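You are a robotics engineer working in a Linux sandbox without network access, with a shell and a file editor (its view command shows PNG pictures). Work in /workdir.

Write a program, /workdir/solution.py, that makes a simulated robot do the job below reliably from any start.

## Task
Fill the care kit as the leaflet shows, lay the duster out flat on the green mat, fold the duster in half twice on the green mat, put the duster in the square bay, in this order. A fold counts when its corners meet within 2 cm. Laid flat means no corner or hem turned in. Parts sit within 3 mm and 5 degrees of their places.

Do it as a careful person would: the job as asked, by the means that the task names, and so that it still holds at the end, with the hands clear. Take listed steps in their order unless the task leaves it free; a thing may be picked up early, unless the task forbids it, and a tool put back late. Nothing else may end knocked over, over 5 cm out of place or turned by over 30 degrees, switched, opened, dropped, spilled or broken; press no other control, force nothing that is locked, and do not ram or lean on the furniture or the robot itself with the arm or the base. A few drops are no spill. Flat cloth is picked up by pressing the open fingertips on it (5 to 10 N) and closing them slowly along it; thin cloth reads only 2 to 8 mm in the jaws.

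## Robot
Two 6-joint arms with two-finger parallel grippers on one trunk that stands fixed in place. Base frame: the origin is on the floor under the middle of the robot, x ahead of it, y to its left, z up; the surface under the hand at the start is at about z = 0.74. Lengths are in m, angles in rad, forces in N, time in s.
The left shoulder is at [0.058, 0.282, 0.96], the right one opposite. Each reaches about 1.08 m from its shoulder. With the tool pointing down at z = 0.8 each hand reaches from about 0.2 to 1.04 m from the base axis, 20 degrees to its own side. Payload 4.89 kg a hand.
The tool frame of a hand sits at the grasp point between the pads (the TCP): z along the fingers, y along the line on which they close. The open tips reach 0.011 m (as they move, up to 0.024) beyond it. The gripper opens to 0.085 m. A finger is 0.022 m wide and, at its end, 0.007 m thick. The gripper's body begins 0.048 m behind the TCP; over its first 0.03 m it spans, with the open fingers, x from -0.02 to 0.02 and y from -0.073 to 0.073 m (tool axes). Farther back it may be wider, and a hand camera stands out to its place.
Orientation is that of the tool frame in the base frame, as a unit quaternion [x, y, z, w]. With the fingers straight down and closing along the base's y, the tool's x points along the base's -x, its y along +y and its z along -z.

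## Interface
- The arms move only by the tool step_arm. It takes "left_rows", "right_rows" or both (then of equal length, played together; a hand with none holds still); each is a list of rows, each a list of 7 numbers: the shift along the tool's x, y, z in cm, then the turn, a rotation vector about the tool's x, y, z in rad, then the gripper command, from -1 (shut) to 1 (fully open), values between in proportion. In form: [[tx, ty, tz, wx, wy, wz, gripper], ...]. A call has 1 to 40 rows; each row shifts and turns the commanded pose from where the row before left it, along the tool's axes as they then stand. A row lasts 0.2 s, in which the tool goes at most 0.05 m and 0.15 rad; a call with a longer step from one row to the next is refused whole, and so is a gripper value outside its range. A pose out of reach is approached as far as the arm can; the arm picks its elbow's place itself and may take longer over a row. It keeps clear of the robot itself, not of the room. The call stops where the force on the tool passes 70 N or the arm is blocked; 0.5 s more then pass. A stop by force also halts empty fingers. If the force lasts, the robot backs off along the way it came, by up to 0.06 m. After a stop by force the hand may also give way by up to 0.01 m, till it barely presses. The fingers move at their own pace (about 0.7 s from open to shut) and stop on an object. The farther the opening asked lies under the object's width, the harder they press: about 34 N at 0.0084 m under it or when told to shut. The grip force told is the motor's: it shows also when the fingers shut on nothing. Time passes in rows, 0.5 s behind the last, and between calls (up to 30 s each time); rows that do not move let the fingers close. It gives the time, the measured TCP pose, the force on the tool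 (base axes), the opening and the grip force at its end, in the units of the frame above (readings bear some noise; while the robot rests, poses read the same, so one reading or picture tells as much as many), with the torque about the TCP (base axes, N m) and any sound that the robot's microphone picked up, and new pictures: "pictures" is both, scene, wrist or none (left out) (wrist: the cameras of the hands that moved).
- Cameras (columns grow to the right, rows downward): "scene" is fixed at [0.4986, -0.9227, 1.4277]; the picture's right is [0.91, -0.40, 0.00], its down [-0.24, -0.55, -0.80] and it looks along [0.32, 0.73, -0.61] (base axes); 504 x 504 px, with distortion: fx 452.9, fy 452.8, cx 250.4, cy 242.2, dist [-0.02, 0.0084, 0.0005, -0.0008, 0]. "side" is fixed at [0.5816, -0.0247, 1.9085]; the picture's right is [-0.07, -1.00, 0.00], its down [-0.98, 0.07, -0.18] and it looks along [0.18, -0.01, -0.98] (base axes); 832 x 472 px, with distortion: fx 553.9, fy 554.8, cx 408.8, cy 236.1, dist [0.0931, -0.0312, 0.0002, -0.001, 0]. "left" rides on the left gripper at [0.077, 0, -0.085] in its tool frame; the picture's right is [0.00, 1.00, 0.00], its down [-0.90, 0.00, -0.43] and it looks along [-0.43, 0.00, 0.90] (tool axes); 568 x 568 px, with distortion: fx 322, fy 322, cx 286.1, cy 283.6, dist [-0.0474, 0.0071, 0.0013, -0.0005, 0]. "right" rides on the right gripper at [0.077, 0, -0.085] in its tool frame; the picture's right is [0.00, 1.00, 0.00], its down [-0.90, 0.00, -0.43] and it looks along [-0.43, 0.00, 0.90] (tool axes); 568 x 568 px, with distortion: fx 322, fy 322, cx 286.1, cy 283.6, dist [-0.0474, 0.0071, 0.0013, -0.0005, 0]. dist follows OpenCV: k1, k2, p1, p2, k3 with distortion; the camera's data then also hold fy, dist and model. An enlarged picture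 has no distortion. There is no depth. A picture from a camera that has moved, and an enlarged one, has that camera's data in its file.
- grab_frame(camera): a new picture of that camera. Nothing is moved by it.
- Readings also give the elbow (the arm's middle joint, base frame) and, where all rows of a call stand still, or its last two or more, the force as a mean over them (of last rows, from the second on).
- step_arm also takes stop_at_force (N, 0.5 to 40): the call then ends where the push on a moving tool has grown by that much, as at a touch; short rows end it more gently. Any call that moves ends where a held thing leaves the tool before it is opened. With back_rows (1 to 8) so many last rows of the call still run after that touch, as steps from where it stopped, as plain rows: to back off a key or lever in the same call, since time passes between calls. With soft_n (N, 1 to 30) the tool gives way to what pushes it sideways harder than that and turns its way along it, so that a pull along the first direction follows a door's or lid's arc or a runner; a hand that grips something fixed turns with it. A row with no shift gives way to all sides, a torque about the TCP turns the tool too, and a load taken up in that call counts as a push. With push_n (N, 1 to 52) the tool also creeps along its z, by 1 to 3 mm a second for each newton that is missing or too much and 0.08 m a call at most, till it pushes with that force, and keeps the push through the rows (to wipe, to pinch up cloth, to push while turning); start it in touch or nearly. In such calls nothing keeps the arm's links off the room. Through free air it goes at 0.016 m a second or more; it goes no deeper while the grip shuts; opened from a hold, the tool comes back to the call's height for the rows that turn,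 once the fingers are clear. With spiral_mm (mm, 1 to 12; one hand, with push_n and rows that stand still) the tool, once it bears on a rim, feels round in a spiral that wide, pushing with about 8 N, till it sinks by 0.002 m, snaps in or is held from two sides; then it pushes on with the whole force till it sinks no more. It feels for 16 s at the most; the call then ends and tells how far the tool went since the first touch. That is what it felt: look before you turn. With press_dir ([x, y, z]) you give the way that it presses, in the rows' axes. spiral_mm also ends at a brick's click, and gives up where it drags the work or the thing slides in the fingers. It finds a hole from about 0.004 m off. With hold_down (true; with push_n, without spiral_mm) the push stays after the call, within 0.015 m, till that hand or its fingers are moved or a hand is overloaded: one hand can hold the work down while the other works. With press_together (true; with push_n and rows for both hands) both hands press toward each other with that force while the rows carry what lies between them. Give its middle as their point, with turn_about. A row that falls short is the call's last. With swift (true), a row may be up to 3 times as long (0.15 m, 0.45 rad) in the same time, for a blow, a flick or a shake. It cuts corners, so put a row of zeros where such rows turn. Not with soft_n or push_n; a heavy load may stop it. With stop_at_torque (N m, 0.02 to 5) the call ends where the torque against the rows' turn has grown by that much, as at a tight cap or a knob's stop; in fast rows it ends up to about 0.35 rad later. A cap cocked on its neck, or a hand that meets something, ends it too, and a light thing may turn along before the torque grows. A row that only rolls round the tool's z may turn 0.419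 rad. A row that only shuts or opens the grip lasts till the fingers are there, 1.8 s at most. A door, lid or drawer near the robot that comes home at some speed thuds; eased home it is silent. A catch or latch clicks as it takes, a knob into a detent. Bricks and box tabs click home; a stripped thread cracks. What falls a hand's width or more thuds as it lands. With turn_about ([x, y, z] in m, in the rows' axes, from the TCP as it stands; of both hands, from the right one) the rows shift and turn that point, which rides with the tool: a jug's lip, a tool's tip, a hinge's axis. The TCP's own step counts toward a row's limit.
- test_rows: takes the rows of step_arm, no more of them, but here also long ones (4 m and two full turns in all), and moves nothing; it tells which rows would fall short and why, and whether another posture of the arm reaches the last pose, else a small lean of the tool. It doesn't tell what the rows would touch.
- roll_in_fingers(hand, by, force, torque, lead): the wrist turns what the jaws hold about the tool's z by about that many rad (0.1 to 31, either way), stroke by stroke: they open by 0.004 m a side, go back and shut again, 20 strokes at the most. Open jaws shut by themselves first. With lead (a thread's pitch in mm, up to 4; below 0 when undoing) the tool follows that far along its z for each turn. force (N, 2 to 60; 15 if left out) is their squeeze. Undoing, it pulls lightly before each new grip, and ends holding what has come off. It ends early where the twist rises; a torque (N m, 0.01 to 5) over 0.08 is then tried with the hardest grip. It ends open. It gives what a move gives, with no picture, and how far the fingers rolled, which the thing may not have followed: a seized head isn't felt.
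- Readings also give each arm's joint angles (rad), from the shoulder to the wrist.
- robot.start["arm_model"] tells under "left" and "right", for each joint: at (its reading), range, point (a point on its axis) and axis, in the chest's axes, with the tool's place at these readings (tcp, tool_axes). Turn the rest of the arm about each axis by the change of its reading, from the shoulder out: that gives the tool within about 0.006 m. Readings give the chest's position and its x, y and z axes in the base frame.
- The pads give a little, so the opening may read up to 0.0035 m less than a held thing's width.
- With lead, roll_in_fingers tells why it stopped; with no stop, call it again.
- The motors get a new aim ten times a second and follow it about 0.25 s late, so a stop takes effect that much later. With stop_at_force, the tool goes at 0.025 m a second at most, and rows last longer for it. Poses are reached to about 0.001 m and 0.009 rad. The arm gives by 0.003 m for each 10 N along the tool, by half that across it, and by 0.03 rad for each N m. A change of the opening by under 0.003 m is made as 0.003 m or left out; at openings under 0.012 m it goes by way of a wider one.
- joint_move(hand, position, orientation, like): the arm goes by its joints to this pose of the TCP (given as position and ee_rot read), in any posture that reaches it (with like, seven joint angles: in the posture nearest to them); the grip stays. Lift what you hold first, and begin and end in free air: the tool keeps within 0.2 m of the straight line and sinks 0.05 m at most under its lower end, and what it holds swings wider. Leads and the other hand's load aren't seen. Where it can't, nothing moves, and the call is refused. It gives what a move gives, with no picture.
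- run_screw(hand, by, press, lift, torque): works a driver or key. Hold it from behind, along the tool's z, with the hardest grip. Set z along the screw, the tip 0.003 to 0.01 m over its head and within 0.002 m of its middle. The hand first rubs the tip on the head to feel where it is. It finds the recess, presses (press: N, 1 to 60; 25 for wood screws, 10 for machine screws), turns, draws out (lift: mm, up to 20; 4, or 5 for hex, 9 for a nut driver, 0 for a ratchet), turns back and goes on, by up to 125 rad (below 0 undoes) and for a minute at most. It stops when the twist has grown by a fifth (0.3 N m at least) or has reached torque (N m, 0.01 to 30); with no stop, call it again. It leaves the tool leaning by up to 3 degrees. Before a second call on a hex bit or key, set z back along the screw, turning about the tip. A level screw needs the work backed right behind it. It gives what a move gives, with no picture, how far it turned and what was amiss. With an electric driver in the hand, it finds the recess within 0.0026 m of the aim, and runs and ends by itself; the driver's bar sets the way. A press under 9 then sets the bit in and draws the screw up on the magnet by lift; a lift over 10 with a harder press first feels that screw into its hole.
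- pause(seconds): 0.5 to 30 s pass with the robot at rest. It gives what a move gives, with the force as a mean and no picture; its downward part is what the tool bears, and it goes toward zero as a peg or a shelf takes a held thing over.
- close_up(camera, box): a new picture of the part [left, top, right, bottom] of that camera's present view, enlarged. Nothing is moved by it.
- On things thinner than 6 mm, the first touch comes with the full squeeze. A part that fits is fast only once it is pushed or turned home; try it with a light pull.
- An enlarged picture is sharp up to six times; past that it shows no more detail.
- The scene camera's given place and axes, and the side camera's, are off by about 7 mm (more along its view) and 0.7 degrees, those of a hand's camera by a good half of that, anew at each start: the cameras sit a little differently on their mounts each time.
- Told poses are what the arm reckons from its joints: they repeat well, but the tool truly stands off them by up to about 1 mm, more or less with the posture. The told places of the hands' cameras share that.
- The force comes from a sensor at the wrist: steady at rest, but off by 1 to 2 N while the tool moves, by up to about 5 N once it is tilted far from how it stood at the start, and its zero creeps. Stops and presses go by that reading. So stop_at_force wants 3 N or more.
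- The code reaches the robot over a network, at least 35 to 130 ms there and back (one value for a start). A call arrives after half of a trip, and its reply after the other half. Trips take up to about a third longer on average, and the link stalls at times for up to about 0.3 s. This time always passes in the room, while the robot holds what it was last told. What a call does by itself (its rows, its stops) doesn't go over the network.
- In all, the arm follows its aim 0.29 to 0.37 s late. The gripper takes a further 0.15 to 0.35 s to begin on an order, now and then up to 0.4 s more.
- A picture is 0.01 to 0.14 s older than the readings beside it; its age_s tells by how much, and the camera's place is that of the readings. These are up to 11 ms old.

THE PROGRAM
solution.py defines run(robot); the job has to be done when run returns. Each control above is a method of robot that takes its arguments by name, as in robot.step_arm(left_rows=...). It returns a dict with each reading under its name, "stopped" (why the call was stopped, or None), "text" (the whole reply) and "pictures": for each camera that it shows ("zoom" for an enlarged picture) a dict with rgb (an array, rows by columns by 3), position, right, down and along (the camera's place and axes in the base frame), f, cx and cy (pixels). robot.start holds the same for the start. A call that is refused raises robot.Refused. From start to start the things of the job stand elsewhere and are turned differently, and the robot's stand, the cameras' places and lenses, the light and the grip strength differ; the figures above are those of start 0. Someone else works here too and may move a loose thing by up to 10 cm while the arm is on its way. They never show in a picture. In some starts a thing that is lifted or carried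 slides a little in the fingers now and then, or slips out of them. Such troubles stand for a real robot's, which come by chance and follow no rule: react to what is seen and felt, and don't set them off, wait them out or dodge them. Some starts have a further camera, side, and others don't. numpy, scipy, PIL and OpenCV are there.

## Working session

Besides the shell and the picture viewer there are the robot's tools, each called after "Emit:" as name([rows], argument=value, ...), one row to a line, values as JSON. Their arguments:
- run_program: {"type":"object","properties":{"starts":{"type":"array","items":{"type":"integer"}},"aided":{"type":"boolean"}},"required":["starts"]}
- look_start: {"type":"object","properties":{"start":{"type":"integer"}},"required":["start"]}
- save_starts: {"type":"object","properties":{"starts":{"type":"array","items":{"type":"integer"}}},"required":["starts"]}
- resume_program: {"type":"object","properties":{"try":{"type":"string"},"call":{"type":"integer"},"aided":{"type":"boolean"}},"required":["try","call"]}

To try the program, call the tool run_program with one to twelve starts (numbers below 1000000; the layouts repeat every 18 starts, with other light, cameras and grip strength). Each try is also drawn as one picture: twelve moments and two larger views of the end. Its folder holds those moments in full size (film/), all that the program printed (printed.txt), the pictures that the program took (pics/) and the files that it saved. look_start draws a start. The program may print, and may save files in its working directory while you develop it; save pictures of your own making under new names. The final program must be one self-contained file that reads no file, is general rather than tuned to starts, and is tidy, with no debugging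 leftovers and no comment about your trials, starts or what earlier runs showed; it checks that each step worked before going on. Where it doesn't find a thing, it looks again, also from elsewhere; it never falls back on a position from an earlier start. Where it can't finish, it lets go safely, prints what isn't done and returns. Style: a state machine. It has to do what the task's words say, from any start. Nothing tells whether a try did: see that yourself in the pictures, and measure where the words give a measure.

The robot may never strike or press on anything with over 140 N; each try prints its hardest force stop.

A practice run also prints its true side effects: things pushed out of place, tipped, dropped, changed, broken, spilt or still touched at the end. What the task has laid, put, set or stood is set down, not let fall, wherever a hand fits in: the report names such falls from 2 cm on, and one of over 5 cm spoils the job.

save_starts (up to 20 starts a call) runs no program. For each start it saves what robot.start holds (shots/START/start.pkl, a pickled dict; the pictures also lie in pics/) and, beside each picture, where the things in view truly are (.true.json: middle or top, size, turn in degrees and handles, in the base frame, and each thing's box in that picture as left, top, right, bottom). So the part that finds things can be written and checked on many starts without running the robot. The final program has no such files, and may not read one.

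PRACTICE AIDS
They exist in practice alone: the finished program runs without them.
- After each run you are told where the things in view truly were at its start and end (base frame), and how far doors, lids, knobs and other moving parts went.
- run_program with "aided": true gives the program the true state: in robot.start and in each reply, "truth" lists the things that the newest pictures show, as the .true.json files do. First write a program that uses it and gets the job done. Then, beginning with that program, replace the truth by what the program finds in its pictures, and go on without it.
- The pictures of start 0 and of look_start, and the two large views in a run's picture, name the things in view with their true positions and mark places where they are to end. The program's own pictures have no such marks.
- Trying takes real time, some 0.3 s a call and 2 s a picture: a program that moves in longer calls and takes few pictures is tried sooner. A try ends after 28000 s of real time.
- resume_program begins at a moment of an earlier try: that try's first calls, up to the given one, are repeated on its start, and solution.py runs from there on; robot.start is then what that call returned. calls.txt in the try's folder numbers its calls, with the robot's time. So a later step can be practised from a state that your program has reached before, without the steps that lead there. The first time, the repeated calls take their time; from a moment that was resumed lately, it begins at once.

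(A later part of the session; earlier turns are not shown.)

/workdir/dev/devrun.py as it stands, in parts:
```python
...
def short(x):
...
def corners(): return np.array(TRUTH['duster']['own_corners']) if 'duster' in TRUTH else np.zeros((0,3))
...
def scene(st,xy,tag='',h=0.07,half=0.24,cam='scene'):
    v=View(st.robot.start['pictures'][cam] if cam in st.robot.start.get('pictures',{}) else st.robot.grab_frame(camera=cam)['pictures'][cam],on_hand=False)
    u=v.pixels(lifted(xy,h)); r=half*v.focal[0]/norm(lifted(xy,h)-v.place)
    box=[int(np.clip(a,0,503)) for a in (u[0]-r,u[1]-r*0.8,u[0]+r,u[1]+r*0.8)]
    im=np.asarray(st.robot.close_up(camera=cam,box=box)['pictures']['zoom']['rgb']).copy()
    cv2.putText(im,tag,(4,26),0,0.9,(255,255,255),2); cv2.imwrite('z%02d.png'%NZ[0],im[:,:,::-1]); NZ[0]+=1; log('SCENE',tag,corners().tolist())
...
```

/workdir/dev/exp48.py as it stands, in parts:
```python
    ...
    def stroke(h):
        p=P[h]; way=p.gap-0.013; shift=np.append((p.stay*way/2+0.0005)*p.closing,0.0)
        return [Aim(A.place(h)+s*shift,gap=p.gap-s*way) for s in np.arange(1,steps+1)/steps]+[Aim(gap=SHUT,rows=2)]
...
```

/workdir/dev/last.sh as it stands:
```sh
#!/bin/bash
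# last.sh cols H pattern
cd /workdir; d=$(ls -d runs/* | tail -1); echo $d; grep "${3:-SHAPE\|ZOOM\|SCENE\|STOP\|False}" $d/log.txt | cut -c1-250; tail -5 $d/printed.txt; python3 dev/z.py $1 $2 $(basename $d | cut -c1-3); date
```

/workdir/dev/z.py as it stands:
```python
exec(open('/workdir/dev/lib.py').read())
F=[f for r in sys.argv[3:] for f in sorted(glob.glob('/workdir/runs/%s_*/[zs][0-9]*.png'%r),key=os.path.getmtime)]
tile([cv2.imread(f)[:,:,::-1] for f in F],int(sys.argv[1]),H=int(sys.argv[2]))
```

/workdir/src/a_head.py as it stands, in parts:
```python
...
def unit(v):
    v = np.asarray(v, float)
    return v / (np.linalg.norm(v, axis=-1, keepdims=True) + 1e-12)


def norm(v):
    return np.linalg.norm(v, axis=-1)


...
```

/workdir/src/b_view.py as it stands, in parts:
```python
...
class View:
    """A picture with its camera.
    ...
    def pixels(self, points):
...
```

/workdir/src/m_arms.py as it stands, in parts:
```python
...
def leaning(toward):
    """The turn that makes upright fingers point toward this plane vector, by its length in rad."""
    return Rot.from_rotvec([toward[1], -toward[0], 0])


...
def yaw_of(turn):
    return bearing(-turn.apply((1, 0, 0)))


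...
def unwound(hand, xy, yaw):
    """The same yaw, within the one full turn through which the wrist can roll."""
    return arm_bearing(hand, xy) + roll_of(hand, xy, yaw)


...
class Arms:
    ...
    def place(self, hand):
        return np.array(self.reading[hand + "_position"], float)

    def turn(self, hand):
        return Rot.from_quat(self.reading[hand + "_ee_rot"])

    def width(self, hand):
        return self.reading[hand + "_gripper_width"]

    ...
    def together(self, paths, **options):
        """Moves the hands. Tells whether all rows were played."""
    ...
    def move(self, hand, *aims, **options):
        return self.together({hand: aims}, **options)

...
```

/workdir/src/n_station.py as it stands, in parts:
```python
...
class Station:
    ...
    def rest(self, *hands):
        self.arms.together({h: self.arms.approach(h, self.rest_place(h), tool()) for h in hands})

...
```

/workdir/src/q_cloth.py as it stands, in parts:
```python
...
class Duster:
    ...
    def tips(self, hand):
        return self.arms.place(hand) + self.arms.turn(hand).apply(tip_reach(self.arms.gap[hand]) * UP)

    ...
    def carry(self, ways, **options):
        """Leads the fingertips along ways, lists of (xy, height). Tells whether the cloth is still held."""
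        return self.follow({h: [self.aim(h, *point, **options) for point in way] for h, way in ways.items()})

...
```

View /workdir/dev/m.png

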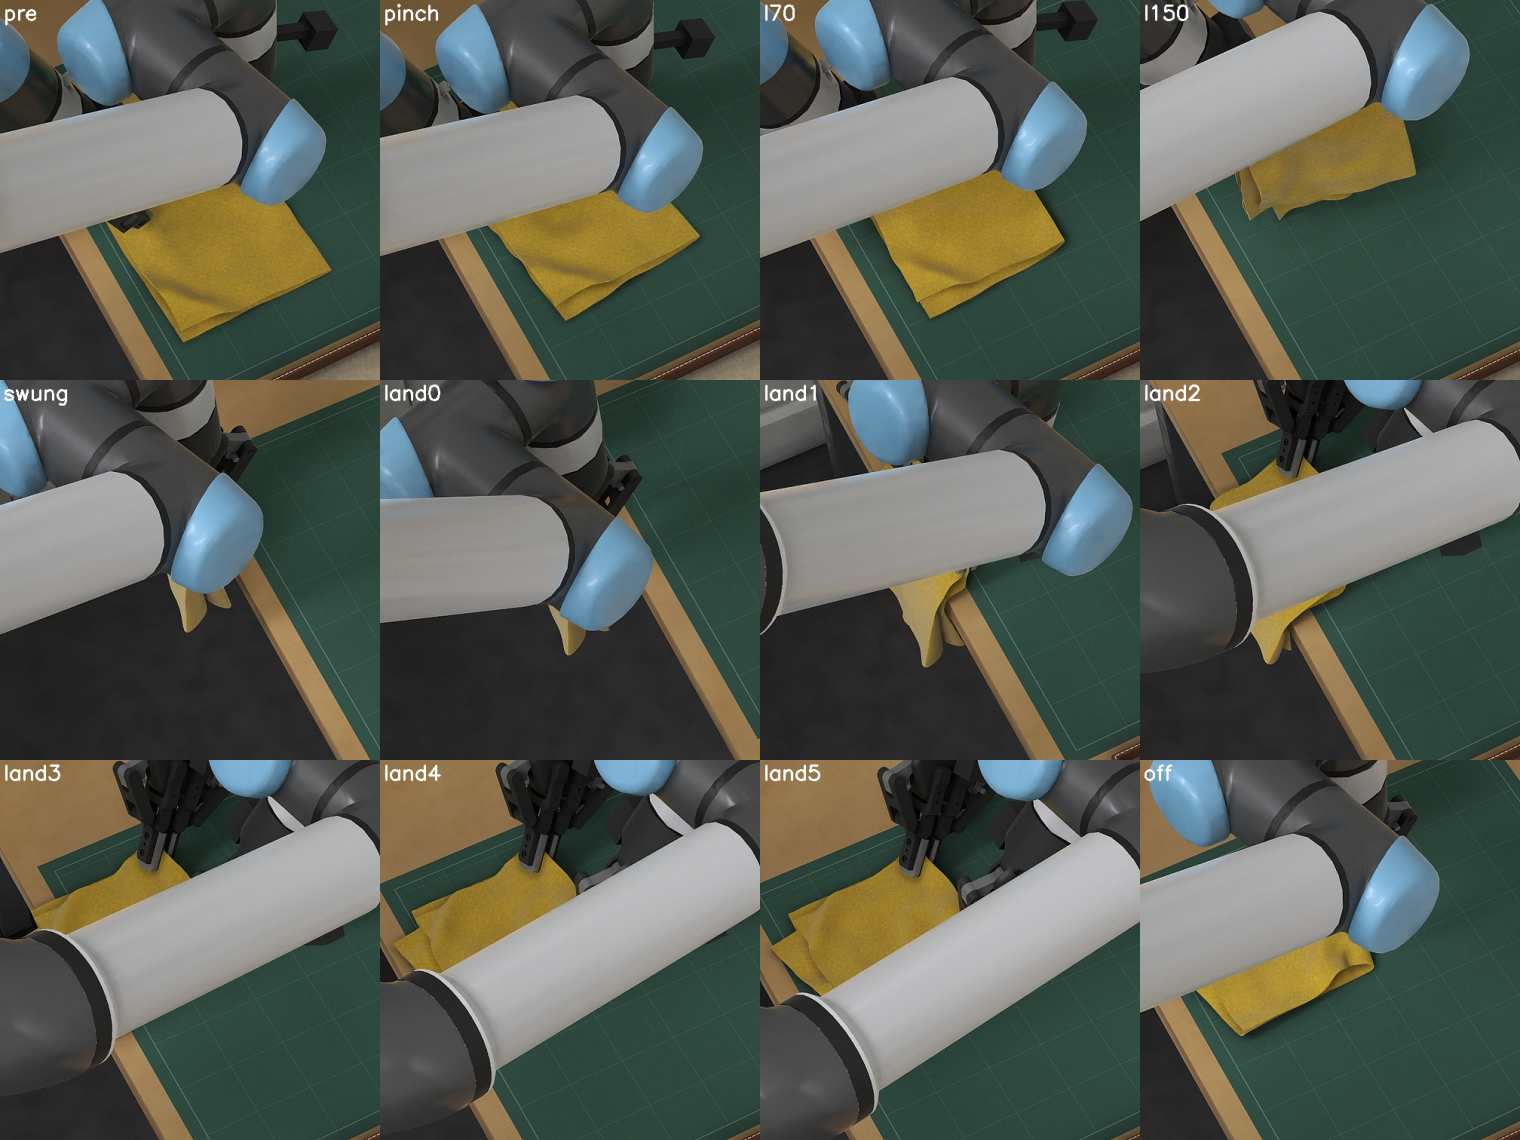

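```bash
cd /workdir; cat dev/f2.py; for r in 044 048; do echo == $r; for d in runs/${r}_start*; do echo $d; grep -h "^SHAPE\|^fold_again\|^fold_once" $d/log.txt | awk '/^fold_once/{f=1} f{print}' | grep -B1 -A1 "^fold_again" | grep SHAPE | sed 's/.*box/box/' | cut -c1-230; done; done
```

```text
import re,sys,glob,ast
import numpy as np
# per start: fold-2 widths and the corner offsets (mm) from their mean
for d in sorted(glob.glob('/workdir/runs/%s_*'%sys.argv[1]),key=lambda d:int(d.split('start')[1])):
    L=open(d+'/log.txt').read().split('\n'); print(d.split('_')[-1],[l for l in L if l.startswith('V ')])
    w=[]; last=''
    for l in L:
        if re.search(r'(pinch|carry|scoop)<(fold|pack)',l): w.append('/'.join(re.findall(r' w([\d.]+)',l))+('!' if 'STOP' in l and 'stop_at' not in l else ''))
        if l.startswith('SHAPE') and w:
            K=np.array(ast.literal_eval(l.split('corners')[1].strip())); pose=ast.literal_eval(re.search(r'box (\[.*?\])',l).group(1))
            print('   w',' '.join(w[-3:]),'| yaw %.2f'%pose[2],re.search(r'\] (\[[\d., ]+\]) flaw (\d+)',l).groups(),np.round(1000*(K-[pose[0],pose[1],0.741])).astype(int).tolist() if len(K) else ''); w=[]
== 044
runs/044_start60
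box [0.7287, 0.0315, -0.0261] [147.0, 297.0] flaw 6 cuts [2, 4, 16, 4] D [30, 20, 283, 292, 275, 298] corners [[0.804, 0.166, 0.758], [0.781, 0.182, 0.747], [0.801, -0.109, 0.753], [0.782, -0.116, 0.754]]
box [0.6901, 0.047, -0.0673] [153.0, 153.0] flaw 10 cuts [5, 9, 2, 4] D [22, 35, 28, 30, 23, 11] corners [[0.627, 0.128, 0.753], [0.624, 0.106, 0.75], [0.646, 0.124, 0.741], [0.617, 0.104, 0.742]]
runs/044_start61
box [0.6899, -0.0079, 0.0494] [148.0, 292.0] flaw 9 cuts [1, 4, 4, 7] D [291, 293, 27, 4, 287, 298] corners [[0.615, 0.133, 0.751], [0.624, -0.158, 0.741], [0.624, -0.154, 0.743], [0.641, 0.139, 0.745]]
box [0.6839, -0.0321, -0.0134] [158.0, 153.0] flaw 9 cuts [7, 1, 12] D [46, 14, 16, 35, 16, 39] corners [[0.634, 0.051, 0.742], [0.598, 0.022, 0.741], [0.626, 0.04, 0.751], [0.635, 0.035, 0.741]]
box [0.6963, -0.0076, -0.0018] [146.0, 295.0] flaw 3 cuts [5, 2, 6, 3] D [289, 293, 9, 10, 296, 286] corners [[0.627, -0.157, 0.748], [0.634, 0.132, 0.743], [0.627, 0.139, 0.741], [0.623, -0.154, 0.741]]
box [0.6936, -0.038, 0.0463] [160.0, 154.0] flaw 10 cuts [4, 4, 5] D [18, 40, 9, 41, 45, 19] corners [[0.624, 0.034, 0.759], [0.633, 0.021, 0.75], [0.598, 0.002, 0.741], [0.619, 0.034, 0.751]]
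runs/044_start62
box [0.6923, -0.0902, -0.0005] [148.0, 296.0] flaw 3 cuts [3, 2, 2, 2] D [13, 8, 295, 293, 301, 287] corners [[0.622, 0.059, 0.747], [0.629, 0.051, 0.754], [0.623, -0.242, 0.746], [0.621, -0.236, 0.741]]
box [0.7051, -0.0485, 0.052] [159.0, 151.0] flaw 7 cuts [2, 9, 3, 13] D [20, 7, 20, 9, 20, 3] corners [[0.619, 0.013, 0.741], [0.638, 0.018, 0.741], [0.635, 0.022, 0.748], [0.637, 0.021, 0.741]]
runs/044_start63
box [0.7273, 0.0314, 0.0041] [148.0, 298.0] flaw 2 cuts [3, 3, 2, 4] D [4, 4, 294, 293, 297, 290] corners [[0.797, 0.179, 0.748], [0.798, 0.175, 0.749], [0.797, -0.118, 0.746], [0.799, -0.115, 0.745]]
box [0.7133, 0.0244, 0.0733] [167.0, 154.0] flaw 8 cuts [3, 8, 3] D [32, 3, 41, 12, 42, 9] corners [[0.618, 0.07, 0.748], [0.644, 0.089, 0.747], [0.649, 0.098, 0.741], [0.649, 0.096, 0.743]]
box [0.7269, 0.0258, -0.0012] [145.0, 293.0] flaw 13 cuts [2, 1, 6, 4] D [12, 19, 285, 291, 291, 285] corners [[0.79, 0.169, 0.761], [0.795, 0.169, 0.75], [0.77, -0.121, 0.741], [0.785, -0.116, 0.751]]
box [0.6931, 0.0418, -0.0278] [159.0, 149.0] flaw 4 cuts [3, 8, 11, 14] D [27, 22, 22, 16, 24, 28] corners [[0.632, 0.112, 0.763], [0.613, 0.1, 0.748], [0.628, 0.095, 0.746], [0.635, 0.115, 0.741]]
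runs/044_start64
box [0.693, -0.0902, -0.0035] [148.0, 297.0] flaw 2 cuts [2, 3, 2, 3] D [295, 295, 3, 4, 296, 294] corners [[0.622, 0.057, 0.741], [0.622, -0.238, 0.741], [0.622, -0.239, 0.745], [0.623, 0.056, 0.744]]
box [0.6916, -0.0378, 0.0252] [149.0, 150.0] flaw 10 cuts [4, 2, 5, 7] D [13, 9, 17, 4, 16, 8] corners [[0.613, 0.021, 0.742], [0.618, 0.033, 0.742], [0.619, 0.035, 0.745], [0.626, 0.032, 0.741]]
runs/044_start65
box [0.6937, -0.0886, 0.018] [147.0, 294.0] flaw 10 cuts [4, 5, 1, 4] D [10, 10, 291, 290, 300, 281] corners [[0.626, 0.063, 0.741], [0.626, 0.053, 0.744], [0.629, -0.237, 0.741], [0.624, -0.228, 0.741]]
box [0.6843, -0.034, -0.0062] [152.0, 153.0] flaw 4 cuts [9, 3, 3, 6] D [19, 2, 16, 12, 14, 10] corners [[0.61, 0.042, 0.748], [0.627, 0.045, 0.741], [0.623, 0.036, 0.747], [0.625, 0.036, 0.746]]
runs/044_start66
box [0.7265, -0.0451, -0.0075] [149.0, 296.0] flaw 2 cuts [1, 2, 7, 3] D [293, 292, 9, 15, 301, 284] corners [[0.796, 0.104, 0.741], [0.796, -0.189, 0.754], [0.797, -0.197, 0.741], [0.797, 0.095, 0.741]]
box [0.695, -0.0411, -0.018] [154.0, 152.0] flaw 9 cuts [12, 4, 5, 2] D [14, 11, 24, 26, 27, 23] corners [[0.631, -0.116, 0.746], [0.625, -0.113, 0.758], [0.607, -0.104, 0.742], [0.616, -0.098, 0.743]]
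runs/044_start67
box [0.6947, -0.0896, 0.0011] [145.0, 291.0] flaw 4 cuts [5, 4, 2, 3] D [289, 294, 8, 16, 296, 287] corners [[0.626, 0.055, 0.75], [0.623, -0.234, 0.741], [0.637, -0.241, 0.741], [0.622, 0.053, 0.743]]
box [0.6934, -0.0372, 0.0183] [156.0, 148.0] flaw 12 cuts [5, 5, 5] D [11, 41, 8, 39, 47, 3] corners [[0.63, 0.038, 0.741], [0.622, 0.033, 0.747], [0.595, 0.006, 0.741], [0.625, 0.034, 0.746]]
runs/044_start68
box [0.6905, -0.0085, 0.0001] [147.0, 295.0] flaw 2 cuts [2, 3, 3, 2] D [3, 2, 296, 297, 297, 296] corners [[0.623, -0.157, 0.741], [0.623, -0.157, 0.744], [0.62, 0.14, 0.742], [0.619, 0.139, 0.741]]
box [0.7006, -0.0409, 0.0506] [151.0, 149.0] flaw 2 cuts [2, 10, 3, 3] D [4, 7, 1, 10, 6, 5] corners [[0.625, 0.027, 0.744], [0.624, 0.026, 0.748], [0.629, 0.031, 0.741], [0.625, 0.026, 0.743]]
runs/044_start69
box [0.7269, -0.0881, 0.003] [147.0, 295.0] flaw 3 cuts [2, 2, 2, 2] D [281, 293, 14, 26, 296, 279] corners [[0.793, -0.236, 0.754], [0.786, 0.045, 0.759], [0.798, 0.06, 0.741], [0.798, -0.233, 0.741]]
box [0.6951, -0.0428, 0.0154] [157.0, 149.0] flaw 5 cuts [11, 5, 4, 3] D [18, 16, 17, 17, 19, 2] corners [[0.625, -0.112, 0.758], [0.629, -0.117, 0.741], [0.613, -0.111, 0.743], [0.627, -0.118, 0.742]]
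runs/044_start70
box [0.6946, -0.0896, -0.0006] [147.0, 295.0] flaw 4 cuts [1, 3, 2, 5] D [9, 6, 295, 291, 300, 286] corners [[0.623, -0.24, 0.744], [0.626, -0.231, 0.744], [0.628, 0.06, 0.741], [0.624, 0.055, 0.741]]
box [0.705, -0.0456, 0.1318] [165.0, 151.0] flaw 10 cuts [2, 7, 5] D [31, 3, 37, 11, 40, 8] corners [[0.606, -0.002, 0.745], [0.632, 0.014, 0.745], [0.635, 0.025, 0.745], [0.634, 0.022, 0.745]]
runs/044_start71
box [0.6954, 0.0687, -0.0009] [148.0, 298.0] flaw 2 cuts [3, 4, 3, 4] D [6, 8, 294, 297, 299, 292] corners [[0.628, -0.08, 0.742], [0.622, -0.078, 0.741], [0.625, 0.219, 0.741], [0.629, 0.214, 0.745]]
box [0.6914, 0.0416, -0.0657] [160.0, 151.0] flaw 13 cuts [3, 2] D [4, 33, 11, 38, 41, 10] corners [[0.627, -0.032, 0.742], [0.623, -0.032, 0.743], [0.596, -0.006, 0.745], [0.623, -0.024, 0.749]]
box [0.6959, 0.069, 0.0079] [147.0, 296.0] flaw 2 cuts [4, 4, 3, 2] D [290, 295, 4, 6, 295, 290] corners [[0.625, 0.217, 0.745], [0.625, -0.073, 0.745], [0.629, -0.078, 0.746], [0.623, 0.217, 0.741]]
box [0.6972, 0.0367, -0.0891] [155.0, 149.0] flaw 4 cuts [13, 6, 7, 3] D [10, 15, 5, 23, 19, 9] corners [[0.622, -0.03, 0.749], [0.628, -0.033, 0.741], [0.61, -0.018, 0.741], [0.62, -0.029, 0.744]]
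== 048
runs/048_start72
box [0.6798, -0.0872, 0.0598] [145.0, 293.0] flaw 4 cuts [5, 1, 2, 5] D [9, 10, 290, 294, 285, 299] corners [[0.601, 0.05, 0.742], [0.602, 0.059, 0.741], [0.615, -0.235, 0.743], [0.624, -0.239, 0.743]]
box [0.6911, -0.0351, 0.0317] [155.0, 150.0] flaw 4 cuts [5, 6, 9, 4] D [19, 13, 8, 5, 19, 16] corners [[0.627, 0.041, 0.741], [0.608, 0.037, 0.742], [0.61, 0.034, 0.745], [0.623, 0.037, 0.746]]
runs/048_start73
runs/048_start74
box [0.6828, 0.0007, 0.0479] [145.0, 296.0] flaw 6 cuts [1, 1, 2, 1] D [291, 291, 56, 57, 304, 290] corners [[0.605, 0.14, 0.752], [0.62, -0.151, 0.746], [0.677, -0.155, 0.746], [0.661, 0.136, 0.746]]
box [0.6924, -0.0381, 0.0438] [147.0, 148.0] flaw 3 cuts [2, 5, 2, 1] D [6, 12, 61, 52, 53, 61] corners [[0.619, 0.031, 0.744], [0.618, 0.03, 0.75], [0.618, -0.022, 0.75], [0.619, -0.03, 0.741]]
runs/048_start75
runs/048_start76
runs/048_start77
runs/048_start78
box [0.6866, 0.0428, 0.0096] [147.0, 264.0] flaw 6 cuts [4, 3, 2, 4] D [6, 9, 259, 256, 253, 262] corners [[0.614, -0.089, 0.741], [0.618, -0.092, 0.745], [0.609, 0.164, 0.749], [0.61, 0.17, 0.742]]
box [0.7339, 0.0176, 0.0899] [153.0, 161.0] flaw 8 cuts [10, 3, 3] D [13, 18, 25, 31, 42, 13] corners [[0.662, -0.052, 0.743], [0.674, -0.055, 0.741], [0.697, -0.075, 0.747], [0.684, -0.064, 0.742]]
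runs/048_start79
box [0.6501, -0.0176, 0.153] [142.0, 290.0] flaw 16 cuts [1, 7, 2] D [99, 13, 255, 290, 242, 301] corners [[0.563, 0.068, 0.679], [0.612, 0.128, 0.741], [0.605, -0.162, 0.741], [0.61, -0.173, 0.746]]
box [0.6819, -0.0154, 0.0362] [172.0, 189.0] flaw 43 cuts [9, 6, 5, 2] D [151, 36, 81, 50, 116, 73] corners [[0.666, 0.091, 0.743], [0.607, -0.048, 0.741], [0.594, 0.0, 0.741], [0.621, 0.024, 0.742]]
runs/048_start80
box [0.6713, -0.0798, 0.1057] [157.0, 290.0] flaw 5 cuts [2, 5, 3, 5] D [291, 292, 33, 33, 290, 297] corners [[0.578, 0.057, 0.741], [0.607, -0.233, 0.742], [0.639, -0.227, 0.741], [0.61, 0.064, 0.741]]
box [0.6985, -0.0398, 0.1165] [161.0, 161.0] flaw 10 cuts [5, 7, 3, 12] D [4, 4, 40, 43, 44, 39] corners [[0.625, 0.031, 0.741], [0.622, 0.031, 0.743], [0.611, -0.01, 0.746], [0.611, -0.006, 0.746]]
runs/048_start81
box [0.6809, 0.0403, 0.0318] [146.0, 296.0] flaw 4 cuts [5, 2, 2, 4] D [8, 5, 291, 293, 288, 296] corners [[0.602, 0.181, 0.747], [0.608, 0.186, 0.744], [0.609, -0.107, 0.741], [0.613, -0.11, 0.741]]
box [0.6995, 0.0353, 0.0269] [152.0, 151.0] flaw 1 cuts [4, 4, 2, 1] D [5, 4, 9, 9, 7, 9] corners [[0.628, -0.037, 0.754], [0.626, -0.034, 0.751], [0.629, -0.042, 0.749], [0.63, -0.04, 0.746]]
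runs/048_start82
box [0.6784, -0.0895, 0.0183] [146.0, 295.0] flaw 3 cuts [1, 2, 2, 2] D [295, 298, 7, 5, 299, 294] corners [[0.605, 0.058, 0.748], [0.609, -0.237, 0.742], [0.612, -0.241, 0.741], [0.603, 0.057, 0.741]]
box [0.6946, -0.0354, 0.0677] [156.0, 151.0] flaw 3 cuts [2, 4, 7, 11] D [10, 17, 9, 13, 21, 4] corners [[0.627, 0.038, 0.741], [0.621, 0.032, 0.747], [0.61, 0.026, 0.743], [0.623, 0.035, 0.748]]
runs/048_start83
box [0.6798, -0.0927, -0.0423] [147.0, 294.0] flaw 4 cuts [4, 2, 1, 1] D [285, 293, 57, 45, 303, 283] corners [[0.668, 0.058, 0.744], [0.646, -0.226, 0.747], [0.603, -0.238, 0.741], [0.611, 0.055, 0.744]]
box [0.6951, -0.0319, -0.0021] [154.0, 152.0] flaw 4 cuts [11, 14, 1, 4] D [19, 6, 41, 63, 47, 57] corners [[0.625, -0.005, 0.741], [0.625, -0.02, 0.753], [0.623, 0.042, 0.741], [0.621, 0.036, 0.742]]
```

```bash
cd /workdir; cat > dev/exp.py <<'EOF'
def truth(st):
    st.robot.grab_frame(camera='scene'); return corners().copy()
def aimcam(st,hand,target,frm,dist=0.16):
    """camera at target+dist*frm looking at the target"""
    look=-unit(frm); right=unit(np.cross(look,UP)); down=np.cross(look,right)
    M=np.column_stack([right,down,look])@np.column_stack([(0,1,0),(-0.9,0,-0.43),(-0.43,0,0.9)]).T
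    R=Rot.from_matrix(M); place=target+dist*unit(frm)-R.apply((0.077,0,-0.085)); return place,R
def close(st,hand,target,tag,half=0.05):
    v=View(st.robot.grab_frame(camera=hand)['pictures'][hand],mount=st.mount[hand]); u=v.pixels(target); r=half*v.focal[0]/norm(target-v.place)
    box=[int(np.clip(a,0,567)) for a in (u[0]-r,u[1]-r,u[0]+r,u[1]+r)]
    im=np.asarray(st.robot.close_up(camera=hand,box=box)['pictures']['zoom']['rgb']).copy()
    cv2.putText(im,tag,(4,26),0,0.9,(255,255,255),2); cv2.imwrite('z%02d.png'%NZ[0],im[:,:,::-1]); NZ[0]+=1
def run(robot):
    st,du,sp,fo=job(robot,'044_start70'); A=du.arms
    du.lean['left']=np.array([0.4,0.0])
    for h in HANDS: du.yaw[h]=unwound(h,A.place(h),yaw_of(leaning(-du.lean[h])*A.turn(h)))
    P={'left':Pinch(np.array([0.6428,-0.0896]),np.array([0,1.]),0.065),'right':Pinch(np.array([0.7523,-0.0897]),np.array([0,1.]),0.065)}
    def shot(tag,h=0.06):
        K=truth(st); log('K',tag,np.round(1000*K).astype(int).tolist(),short(du.tips('left')),np.round(1000*norm(K-du.tips('left'))).tolist(),'w',A.width('left'),A.width('right'))
    A.together({h:[du.aim(h,p.xy,0.003,gap=p.gap,level=True,speed=CREEP)] for h,p in P.items()},stop_at_force=4)
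    A.together({h:[Aim(rows=2)] for h in P},push_n=9)
    A.together({h:du.stroke(h,p) for h,p in P.items()},push_n=9)
    shot('pinch',0.02)
    A.move('right',Aim(gap=0.03)); A.move('right',Aim(A.place('right')+0.05*UP,speed=0.05)); st.rest('right'); shot('farOff')
    t=du.tips('left')+(0,0,0.01)
    p,R=aimcam(st,'right',t,np.array([-0.8,-0.45,0.25]),0.25)
    def see(tag,t,frm,d,half=0.06):
        p,R=aimcam(st,'right',t,np.array(frm),d)
        try:
            A.move('right',Aim(p+(0,-0.05,0.05),R,OPEN),Aim(p),Aim()); close(st,'right',t,tag,half)
        except Exception as e: log('ERR',e)
    see('low',t,[-0.6,-0.6,0.6],0.22)
    for z in (0.03,0.06,0.10,0.2):
        du.carry({'left':[(du.tips('left')[:2],z)]},speed=0.05); shot('l%d'%(1000*z))
        see('z%d'%(1000*z),du.tips('left')-(0,0,0.02),[-0.6,-0.6,0.5 if z<0.08 else 0.1],0.22,0.07)
    see('side',du.tips('left')-(0,0,0.06),[-0.1,-0.9,0.1],0.25,0.12)
    st.rest('right'); scene(st,du.tips('left')[:2],'sc',0.12,0.14)
EOF
```

```text
(no output)
```

Emit:
resume_program(try="044_start70", call=127, aided=true)

```text
start 70: the program ran to its end; ended at 368 s after 37 calls; force stops 0; side effects: care cloth is still touched; picture: runs/050_start70/film.png
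truly, at the start (base frame, m): wax tin middle [0.688, 0.094, 0.753], turned -40.0 degrees; horsehair brush middle [0.665, 0.326, 0.756], turned -100.0 degrees; balm bottle middle [0.746, 0.391, 0.779], turned -36.0 degrees; edge slicker middle [0.801, 0.233, 0.771], turned -13.0 degrees; duster middle [0.927, 0.148, 0.759], its own corners [[0.879, 0.251, 0.741], [0.914, 0.148, 0.741], [1.045, 0.085, 0.747], [0.855, 0.149, 0.741]], 25% lying open; green mat top [0.79, -0.11, 0.74], turned -90.0 degrees; square bay top [0.738, -0.42, 0.745], turned -90.0 degrees; care kit tray middle [0.78, -0.42, 0.751], turned -90.0 degrees; door lever middle [0.389, 0.672, 1.021], turned to -0.0 degrees (shut 0.0, open 40.0); care kit leaflet middle [1.147, -0.379, 0.873], turned -95.0 degrees
truly, at the end (base frame, m): wax tin middle [0.62, 0.444, 0.753], turned 50.0 degrees; horsehair brush middle [0.665, 0.326, 0.756], turned -100.0 degrees; balm bottle middle [0.746, 0.391, 0.779], turned -36.0 degrees; edge slicker middle [0.69, 0.446, 0.771], turned 78.0 degrees; duster middle [0.666, -0.096, 0.873], its own corners [[0.599, -0.095, 0.799], [0.603, -0.112, 0.842], [0.611, -0.079, 0.829], [0.612, -0.085, 0.826]], 10% lying open; green mat top [0.79, -0.11, 0.74], turned -90.0 degrees; square bay top [0.738, -0.42, 0.745], turned -90.0 degrees; care kit tray middle [0.78, -0.42, 0.751], turned -90.0 degrees
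truly, parts that move: door lever turns from 0 (shut) to 40 (open) degrees: -0 at the start, -0 to -0 on the way, -0 at the end
```

```bash
cd /workdir; bash dev/last.sh 4 480 "^K \|ERR\|STOP\|TEXT"
```

```text
runs/050_start70
K pinch [[636, -223, 744], [634, -206, 744], [626, 29, 741], [622, 24, 741]] [0.6465, -0.089, 0.7457] [134.0, 118.0, 120.0, 116.0] w 0.0048 0.0044
K farOff [[629, -224, 745], [625, -203, 743], [617, 27, 741], [614, 22, 741]] [0.6465, -0.0891, 0.7457] [136.0, 116.0, 120.0, 116.0] w 0.0048 0.0304
K l30 [[629, -225, 744], [623, -200, 742], [613, 21, 741], [610, 16, 741]] [0.6463, -0.0895, 0.7695] [139.0, 116.0, 119.0, 115.0] w 0.0044 0.0853
   TEXT right hand out of reach, approached as far as the arm can: row 3 (row 3: joint 4 at its end (1 is at the shoulder); short by 0.024 m and 0.017 rad)
K l60 [[620, -210, 744], [614, -180, 742], [604, -2, 741], [602, -7, 741]] [0.6457, -0.0887, 0.804] [138.0, 115.0, 115.0, 112.0] w 0.0044 0.0853
   TEXT right hand out of reach, approached as far as the arm can: row 3 (row 3: joint 4 at its end (1 is at the shoulder); short by 0.013 m and 0.017 rad)
K l100 [[605, -173, 745], [603, -137, 753], [596, -61, 741], [597, -67, 741]] [0.6454, -0.0887, 0.8444] [136.0, 112.0, 118.0, 116.0] w 0.0044 0.0853
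   TEXT right hand out of reach, approached as far as the arm can: row 1 (row 1: joint 4 at its end (1 is at the shoulder); short by 0.012 m and 0.105 rad)
K l200 [[599, -96, 800], [603, -113, 843], [611, -80, 830], [612, -86, 827]] [0.6464, -0.089, 0.9454] [153.0, 114.0, 121.0, 123.0] w 0.0044 0.0853
   TEXT right hand out of reach, approached as far as the arm can: row 1 (row 1: joint 4 at its end (1 is at the shoulder); short by 0.03 m and 0.105 rad)
   TEXT right hand out of reach, approached as far as the arm can: row 1 (row 1: joint 4, 6 at its end (1 is at the shoulder); short by 0.008 m and 0.052 rad)
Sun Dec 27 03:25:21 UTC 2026
```

View /workdir/dev/m.png

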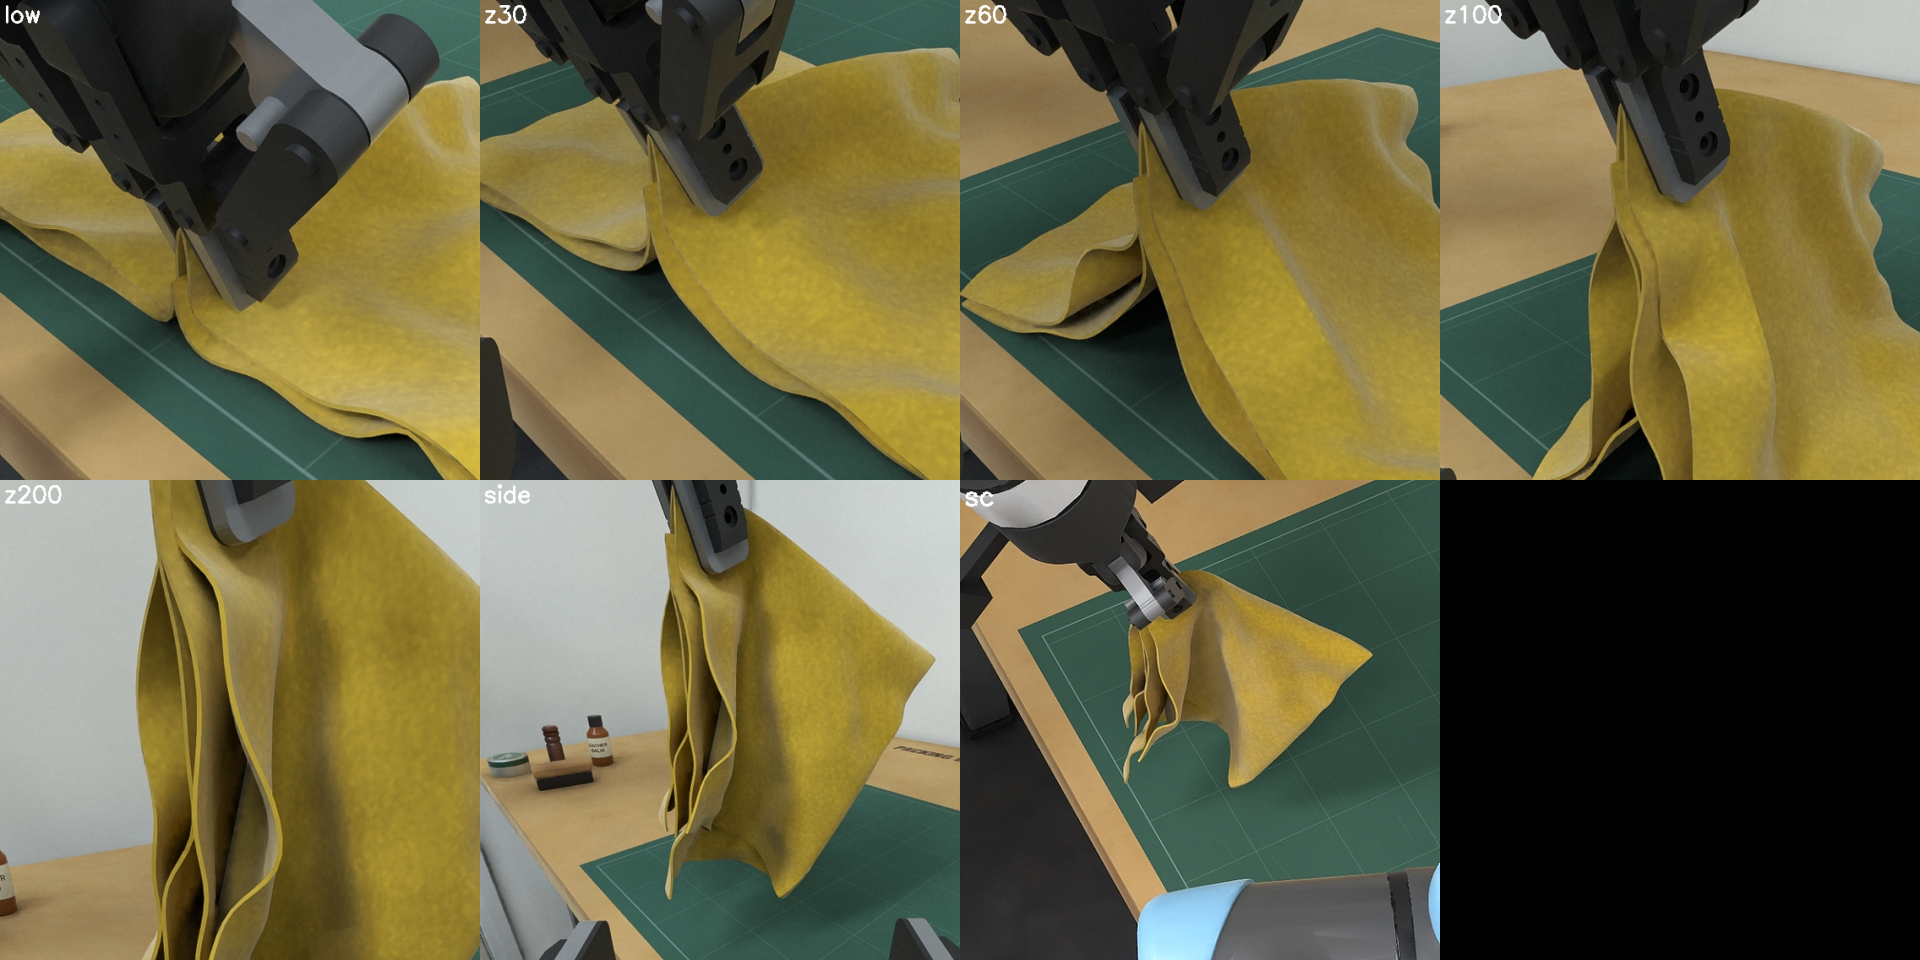

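```bash
cd /workdir; python3 -c "
import cv2,numpy as np
ims=[cv2.imread('runs/050_start70/z%02d.png'%i) for i in (0,1,3)]
print([i.shape for i in ims])
out=[]
for im,(cx,cy) in zip(ims,((0.40,0.6),(0.39,0.43),(0.42,0.38))):
    h,w=im.shape[:2]; r=int(0.2*w); x,y=int(cx*w),int(cy*h)
    out.append(cv2.resize(im[y-r:y+r,x-r:x+r],(620,620),interpolation=cv2.INTER_CUBIC))
cv2.imwrite('dev/m.png',np.hstack(out))"
```

```text
[(568, 568, 3), (568, 568, 3), (568, 568, 3)]
```

View /workdir/dev/m.png

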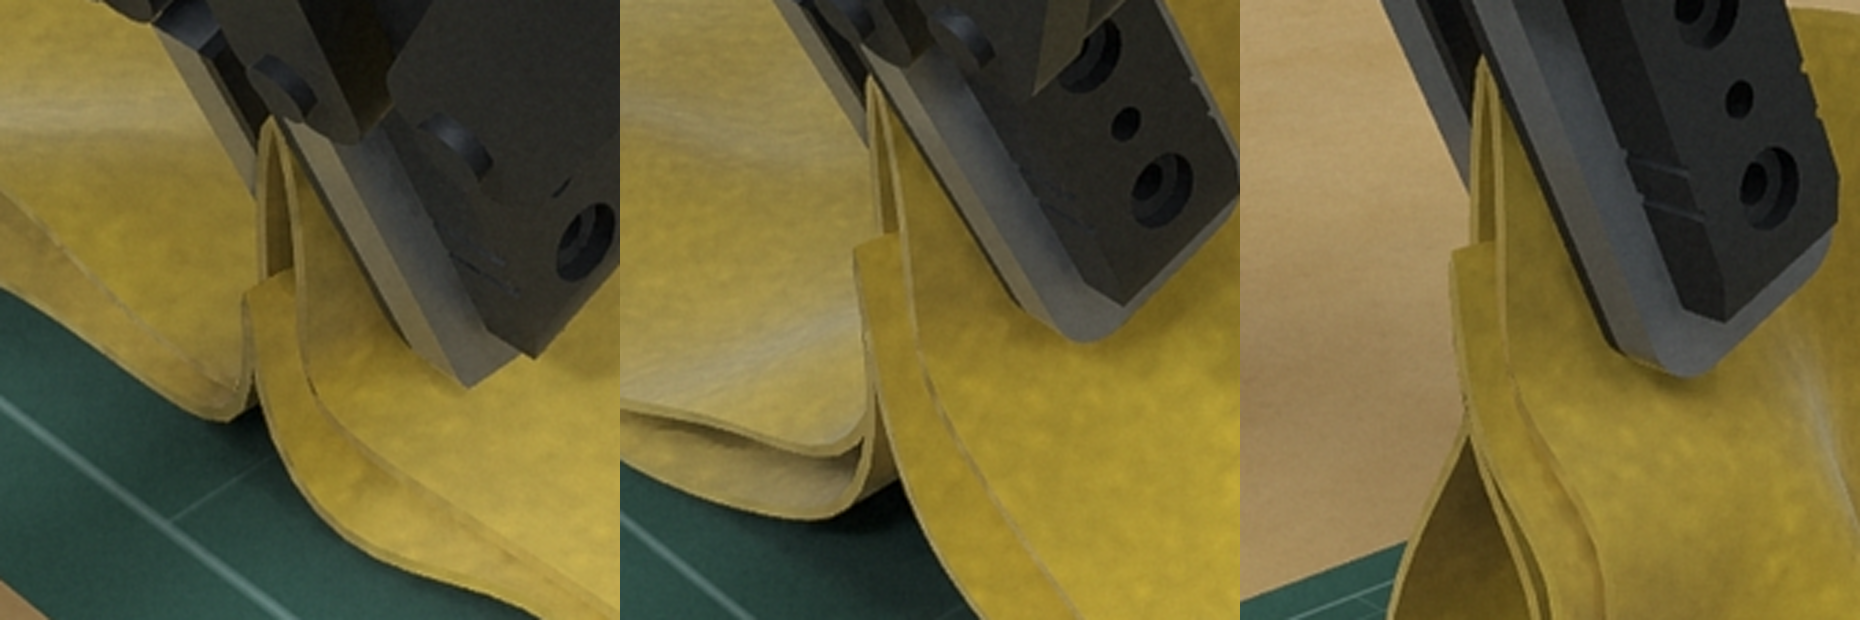

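```bash
cd /workdir; grep -h "^TRIAL" runs/048_*/log.txt | sed 's/np.float64//g' | awk '{$1="";print}' | sort -k2,2n -s | cut -c1-150
```

```text
 4 0 {} R [38, 34] L [-33, -26] w 3.5 4.0 T (-0.1, (6.1)) pre 2 4
 14 0 {} R [30, 22] L [-34, -26] w 3.5 6.5 T (0.21, (7.5)) pre 9 5
 0 0 {} R [29, 25] L [-33, -31] w 3.6 4.4 T (-0.08, (8.9)) pre 4 5
 10 0 {} R [32, 18] L [-24, -22] w 5.6 5.3 T (0.07, (7.3)) pre 34 38
 7 0 {} R [33, 26] L [-30, -24] w 8.0 3.2 T (-0.01, (5.6)) pre 1 11
 4 0 {} R [29, 25] L [-34, -26] w 4.4 3.3 T (-0.13, (9.0)) pre 12 10
 1 0 {} R [26, 24] L [-29, -28] w 9.7 3.6 T (0.07, (9.4)) pre 6 7
 5 1 {'force': 18} R [26, 24] L [-33, -43] w 3.5 3.2 T (0.01, (11.9)) pre 6 12
 15 1 {'force': 18} R [29, 31] L [-38, -33] w 3.5 5.3 T (-0.13, (18.3)) pre 5 8
 1 1 {'force': 18} R [34, 23] L [-38, -32] w 4.8 3.2 T (0.06, (14.4)) pre 4 4
 11 1 {'force': 18} R [22, 16] L [-33, -26] w 6.5 11.2 T (-0.18, (14.9)) pre 37 40
 8 1 {'force': 18} R [32, 32] L [-29, -34] w 6.0 3.2 T (-0.31, (10.5)) pre 3 16
 5 1 {'force': 18} R [30, 28] L [-37, -36] w 3.3 7.0 T (-0.06, (17.6)) pre 5 6
 2 1 {'force': 18} R [30, 27] L [-33, -35] w 4.7 4.3 T (0.34, (14.4)) pre 6 7
 6 2 {'force': 5} R [30, 30] L [-32, -31] w 4.5 5.3 T (0.07, (3.5)) pre 3 11
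 16 2 {'force': 5} R [42, 29] L [-34, -32] w 8.0 10.7 T (0.03, (2.9)) pre 15 13
 0 2 {'force': 5} R [33, 28] L [-32, -28] w 4.0 6.7 T (0.19, (3.5)) pre 7 8
 2 2 {'force': 5} R [35, 23] L [-42, -30] w 4.8 3.2 T (-0.04, (5.4)) pre 5 15
 12 2 {'force': 5} R [29, 18] L [-29, -24] w 4.1 3.6 T (-0.1, (1.4)) pre 39 36
 9 2 {'force': 5} R [31, 31] L [-36, -39] w 4.4 3.6 T (0.1, (1.8)) pre 3 9
 6 2 {'force': 5} R [27, 22] L [-32, -30] w 4.8 3.7 T (0.0, (5.8)) pre 4 7
 3 2 {'force': 5} R [26, 22] L [-25, -30] w 4.7 4.0 T (-0.04, (3.9)) pre 10 42
 7 3 {'gap': 0.045} R [18, 18] L [-30, -21] w 4.0 3.2 T (0.17, (6.2)) pre 3 8
 3 3 {'gap': 0.045} R [28, 9] L [-18, -28] w 4.1 2.7 T (0.17, (8.1)) pre 16 25
 13 3 {'gap': 0.045} R [2, 2] L [1, 1] w 0.0 0.0 T (-0.15, (-0.1)) pre 39 37
 0 3 {'gap': 0.045} R [18, 19] L [-21, -8] w 2.8 4.0 T (0.07, (4.4)) pre 7 10
 10 3 {'gap': 0.045} R [17, 17] L [-24, -18] w 7.6 3.6 T (0.12, (4.8)) pre 4 9
 7 3 {'gap': 0.045} R [20, 20] L [-20, -19] w 4.4 3.7 T (-0.03, (5.3)) pre 6 7
 4 3 {'gap': 0.045} R [18, 7] L [-22, -20] w 3.2 3.2 T (0.17, (8.0)) pre 7 22
 8 4 {'force': 18, 'gap': 0.045} R [26, 23] L [-37, -41] w 3.5 4.0 T (-0.11, (8.9)) pre 5 13
 0 4 {'force': 18, 'gap': 0.045} R [25, 26] L [-28, -18] w 3.6 2.3 T (0.31, (11.2)) pre 8 11
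 4 4 {'force': 18, 'gap': 0.045} R [22, 19] L [-16, -15] w 6.0 2.7 T (-0.14, (0.2)) pre 24 30
 14 4 {'force': 18, 'gap': 0.045} R [16, 14] L [-25, -14] w 4.1 3.6 T (-0.15, (11.9)) pre 30 33
 1 4 {'force': 18, 'gap': 0.045} R [22, 21] L [-22, -17] w 6.4 8.0 T (0.33, (12.4)) pre 2 13
 11 4 {'force': 18, 'gap': 0.045} R [17, 17] L [-27, -20] w 6.4 6.8 T (-0.24, (11.5)) pre 4 7
 8 4 {'force': 18, 'gap': 0.045} R [21, 17] L [-19, -19] w 10.0 5.2 T (-0.02, (15.9)) pre 4 7
 5 4 {'force': 18, 'gap': 0.045} R [23, 18] L [-22, -22] w 4.7 8.6 T (0.13, (13.8)) pre 10 16
 9 5 {'stay': 0.95, 'gap': 0.05, 'tilt': 0.02} R [34, 34] L [-3, -2] w 6.5 5.3 T (-0.19, (8.2)) pre 19 10
 1 5 {'stay': 0.95, 'gap': 0.05, 'tilt': 0.02} R [39, 37] L [-1, 0] w 11.2 10.8 T (0.21, (3.8)) pre 5 13
 5 5 {'stay': 0.95, 'gap': 0.05, 'tilt': 0.02} R [36, 33] L [-19, -2] w 3.2 4.1 T (-0.24, (6.4)) pre 22 29
 15 5 {'stay': 0.95, 'gap': 0.05, 'tilt': 0.02} R [0, 0] L [0, 0] w 0.0 0.0 T (-0.13, (-0.4)) pre 32 33
 2 5 {'stay': 0.95, 'gap': 0.05, 'tilt': 0.02} R [41, 40] L [-15, -1] w 2.8 4.8 T (-0.13, (6.3)) pre 6 16
 9 5 {'stay': 0.95, 'gap': 0.05, 'tilt': 0.02} R [40, 38] L [-13, 1] w 5.2 3.7 T (-0.25, (8.5)) pre 6 6
 0 6 {'stagger': True} R [30, 32] L [-30, -29] w 4.7 4.5 T (0.06, (8.2)) pre 5 8
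 10 6 {'stagger': True} R [35, 33] L [-51, -37] w 4.0 4.0 T (0.1, (10.4)) pre 17 9
 2 6 {'stagger': True} R [29, 28] L [-26, -26] w 13.1 4.9 T (0.17, (5.9)) pre 5 13
 6 6 {'stagger': True} R [31, 20] L [-33, -30] w 9.5 3.6 T (0.27, (11.8)) pre 28 38
 3 6 {'stagger': True} R [29, 26] L [-23, -23] w 10.8 3.6 T (0.12, (5.6)) pre 8 16
 0 6 {'stagger': True} R [25, 26] L [-33, -33] w 12.6 3.7 T (-0.25, (7.2)) pre 7 9
 10 6 {'stagger': True} R [35, 33] L [-34, -33] w 8.1 3.7 T (-0.06, (7.1)) pre 1 8
 1 7 {'gap': 0.08} R [32, 27] L [-40, -37] w 4.7 6.0 T (0.01, (5.7)) pre 4 6
 11 7 {'gap': 0.08} R [31, 32] L [-40, -41] w 4.0 5.5 T (-0.08, (6.8)) pre 21 17
 3 7 {'gap': 0.08} R [34, 34] L [-48, -42] w 4.0 4.3 T (0.24, (5.6)) pre 4 13
 0 7 {'gap': 0.08} R [48, 36] L [-32, -30] w 3.4 6.1 T (0.15, (8.5)) pre 8 9
 7 7 {'gap': 0.08} R [36, 26] L [-34, -31] w 7.7 3.6 T (0.04, (7.8)) pre 32 38
 4 7 {'gap': 0.08} R [37, 35] L [-35, -32] w 4.8 4.0 T (-0.01, (7.0)) pre 12 8
 1 7 {'gap': 0.08} R [35, 27] L [-38, -36] w 5.2 6.7 T (-0.08, (9.8)) pre 5 8
 11 7 {'gap': 0.08} R [37, 33] L [-38, -36] w 6.7 4.1 T (-0.31, (5.5)) pre 2 7
 2 8 {'steps': 10} R [30, 30] L [-39, -27] w 8.8 6.5 T (-0.01, (7.2)) pre 5 5
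 12 8 {'steps': 10} R [34, 39] L [-30, -26] w 5.3 4.0 T (-0.08, (9.3)) pre 17 5
 4 8 {'steps': 10} R [15, 14] L [-14, -13] w 43.2 44.5 T (0.19, (4.1)) pre 6 11
 1 8 {'steps': 10} R [26, 20] L [-33, -25] w 3.4 3.0 T (0.09, (8.1)) pre 10 9
 8 8 {'steps': 10} R [22, 20] L [-28, -20] w 8.8 4.1 T (-0.08, (8.8)) pre 33 33
 5 8 {'steps': 10} R [29, 28] L [-33, -38] w 4.0 8.0 T (-0.02, (5.2)) pre 10 9
 2 8 {'steps': 10} R [28, 28] L [-36, -33] w 3.7 3.7 T (-0.15, (8.0)) pre 9 9
 12 8 {'steps': 10} R [31, 30] L [-32, -29] w 4.4 4.1 T (-0.02, (7.9)) pre 7 8
 3 9 {'force': 28, 'gap': 0.055} R [28, 26] L [-31, -27] w 4.7 4.7 T (0.17, (16.3)) pre 3 3
 13 9 {'force': 28, 'gap': 0.055} R [26, 19] L [-26, -24] w 6.7 3.5 T (0.2, (15.2)) pre 19 7
 5 9 {'force': 28, 'gap': 0.055} R [26, 26] L [-22, -22] w 88.0 8.8 T (0.37, (13.1)) pre 6 10
 2 9 {'force': 28, 'gap': 0.055} R [24, 21] L [-25, -25] w 9.9 3.4 T (0.26, (20.9)) pre 7 10
 9 9 {'force': 28, 'gap': 0.055} R [23, 17] L [-24, -20] w 7.7 2.7 T (-0.08, (14.4)) pre 34 35
 6 9 {'force': 28, 'gap': 0.055} R [28, 24] L [-25, -21] w 6.8 7.6 T (-0.24, (17.6)) pre 7 7
 3 9 {'force': 28, 'gap': 0.055} R [28, 21] L [-24, -25] w 6.3 4.1 T (0.17, (15.4)) pre 7 8
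 0 9 {'force': 28, 'gap': 0.055} R [28, 30] L [-33, -31] w 3.6 5.0 T (0.25, (13.6)) pre 7 9
```

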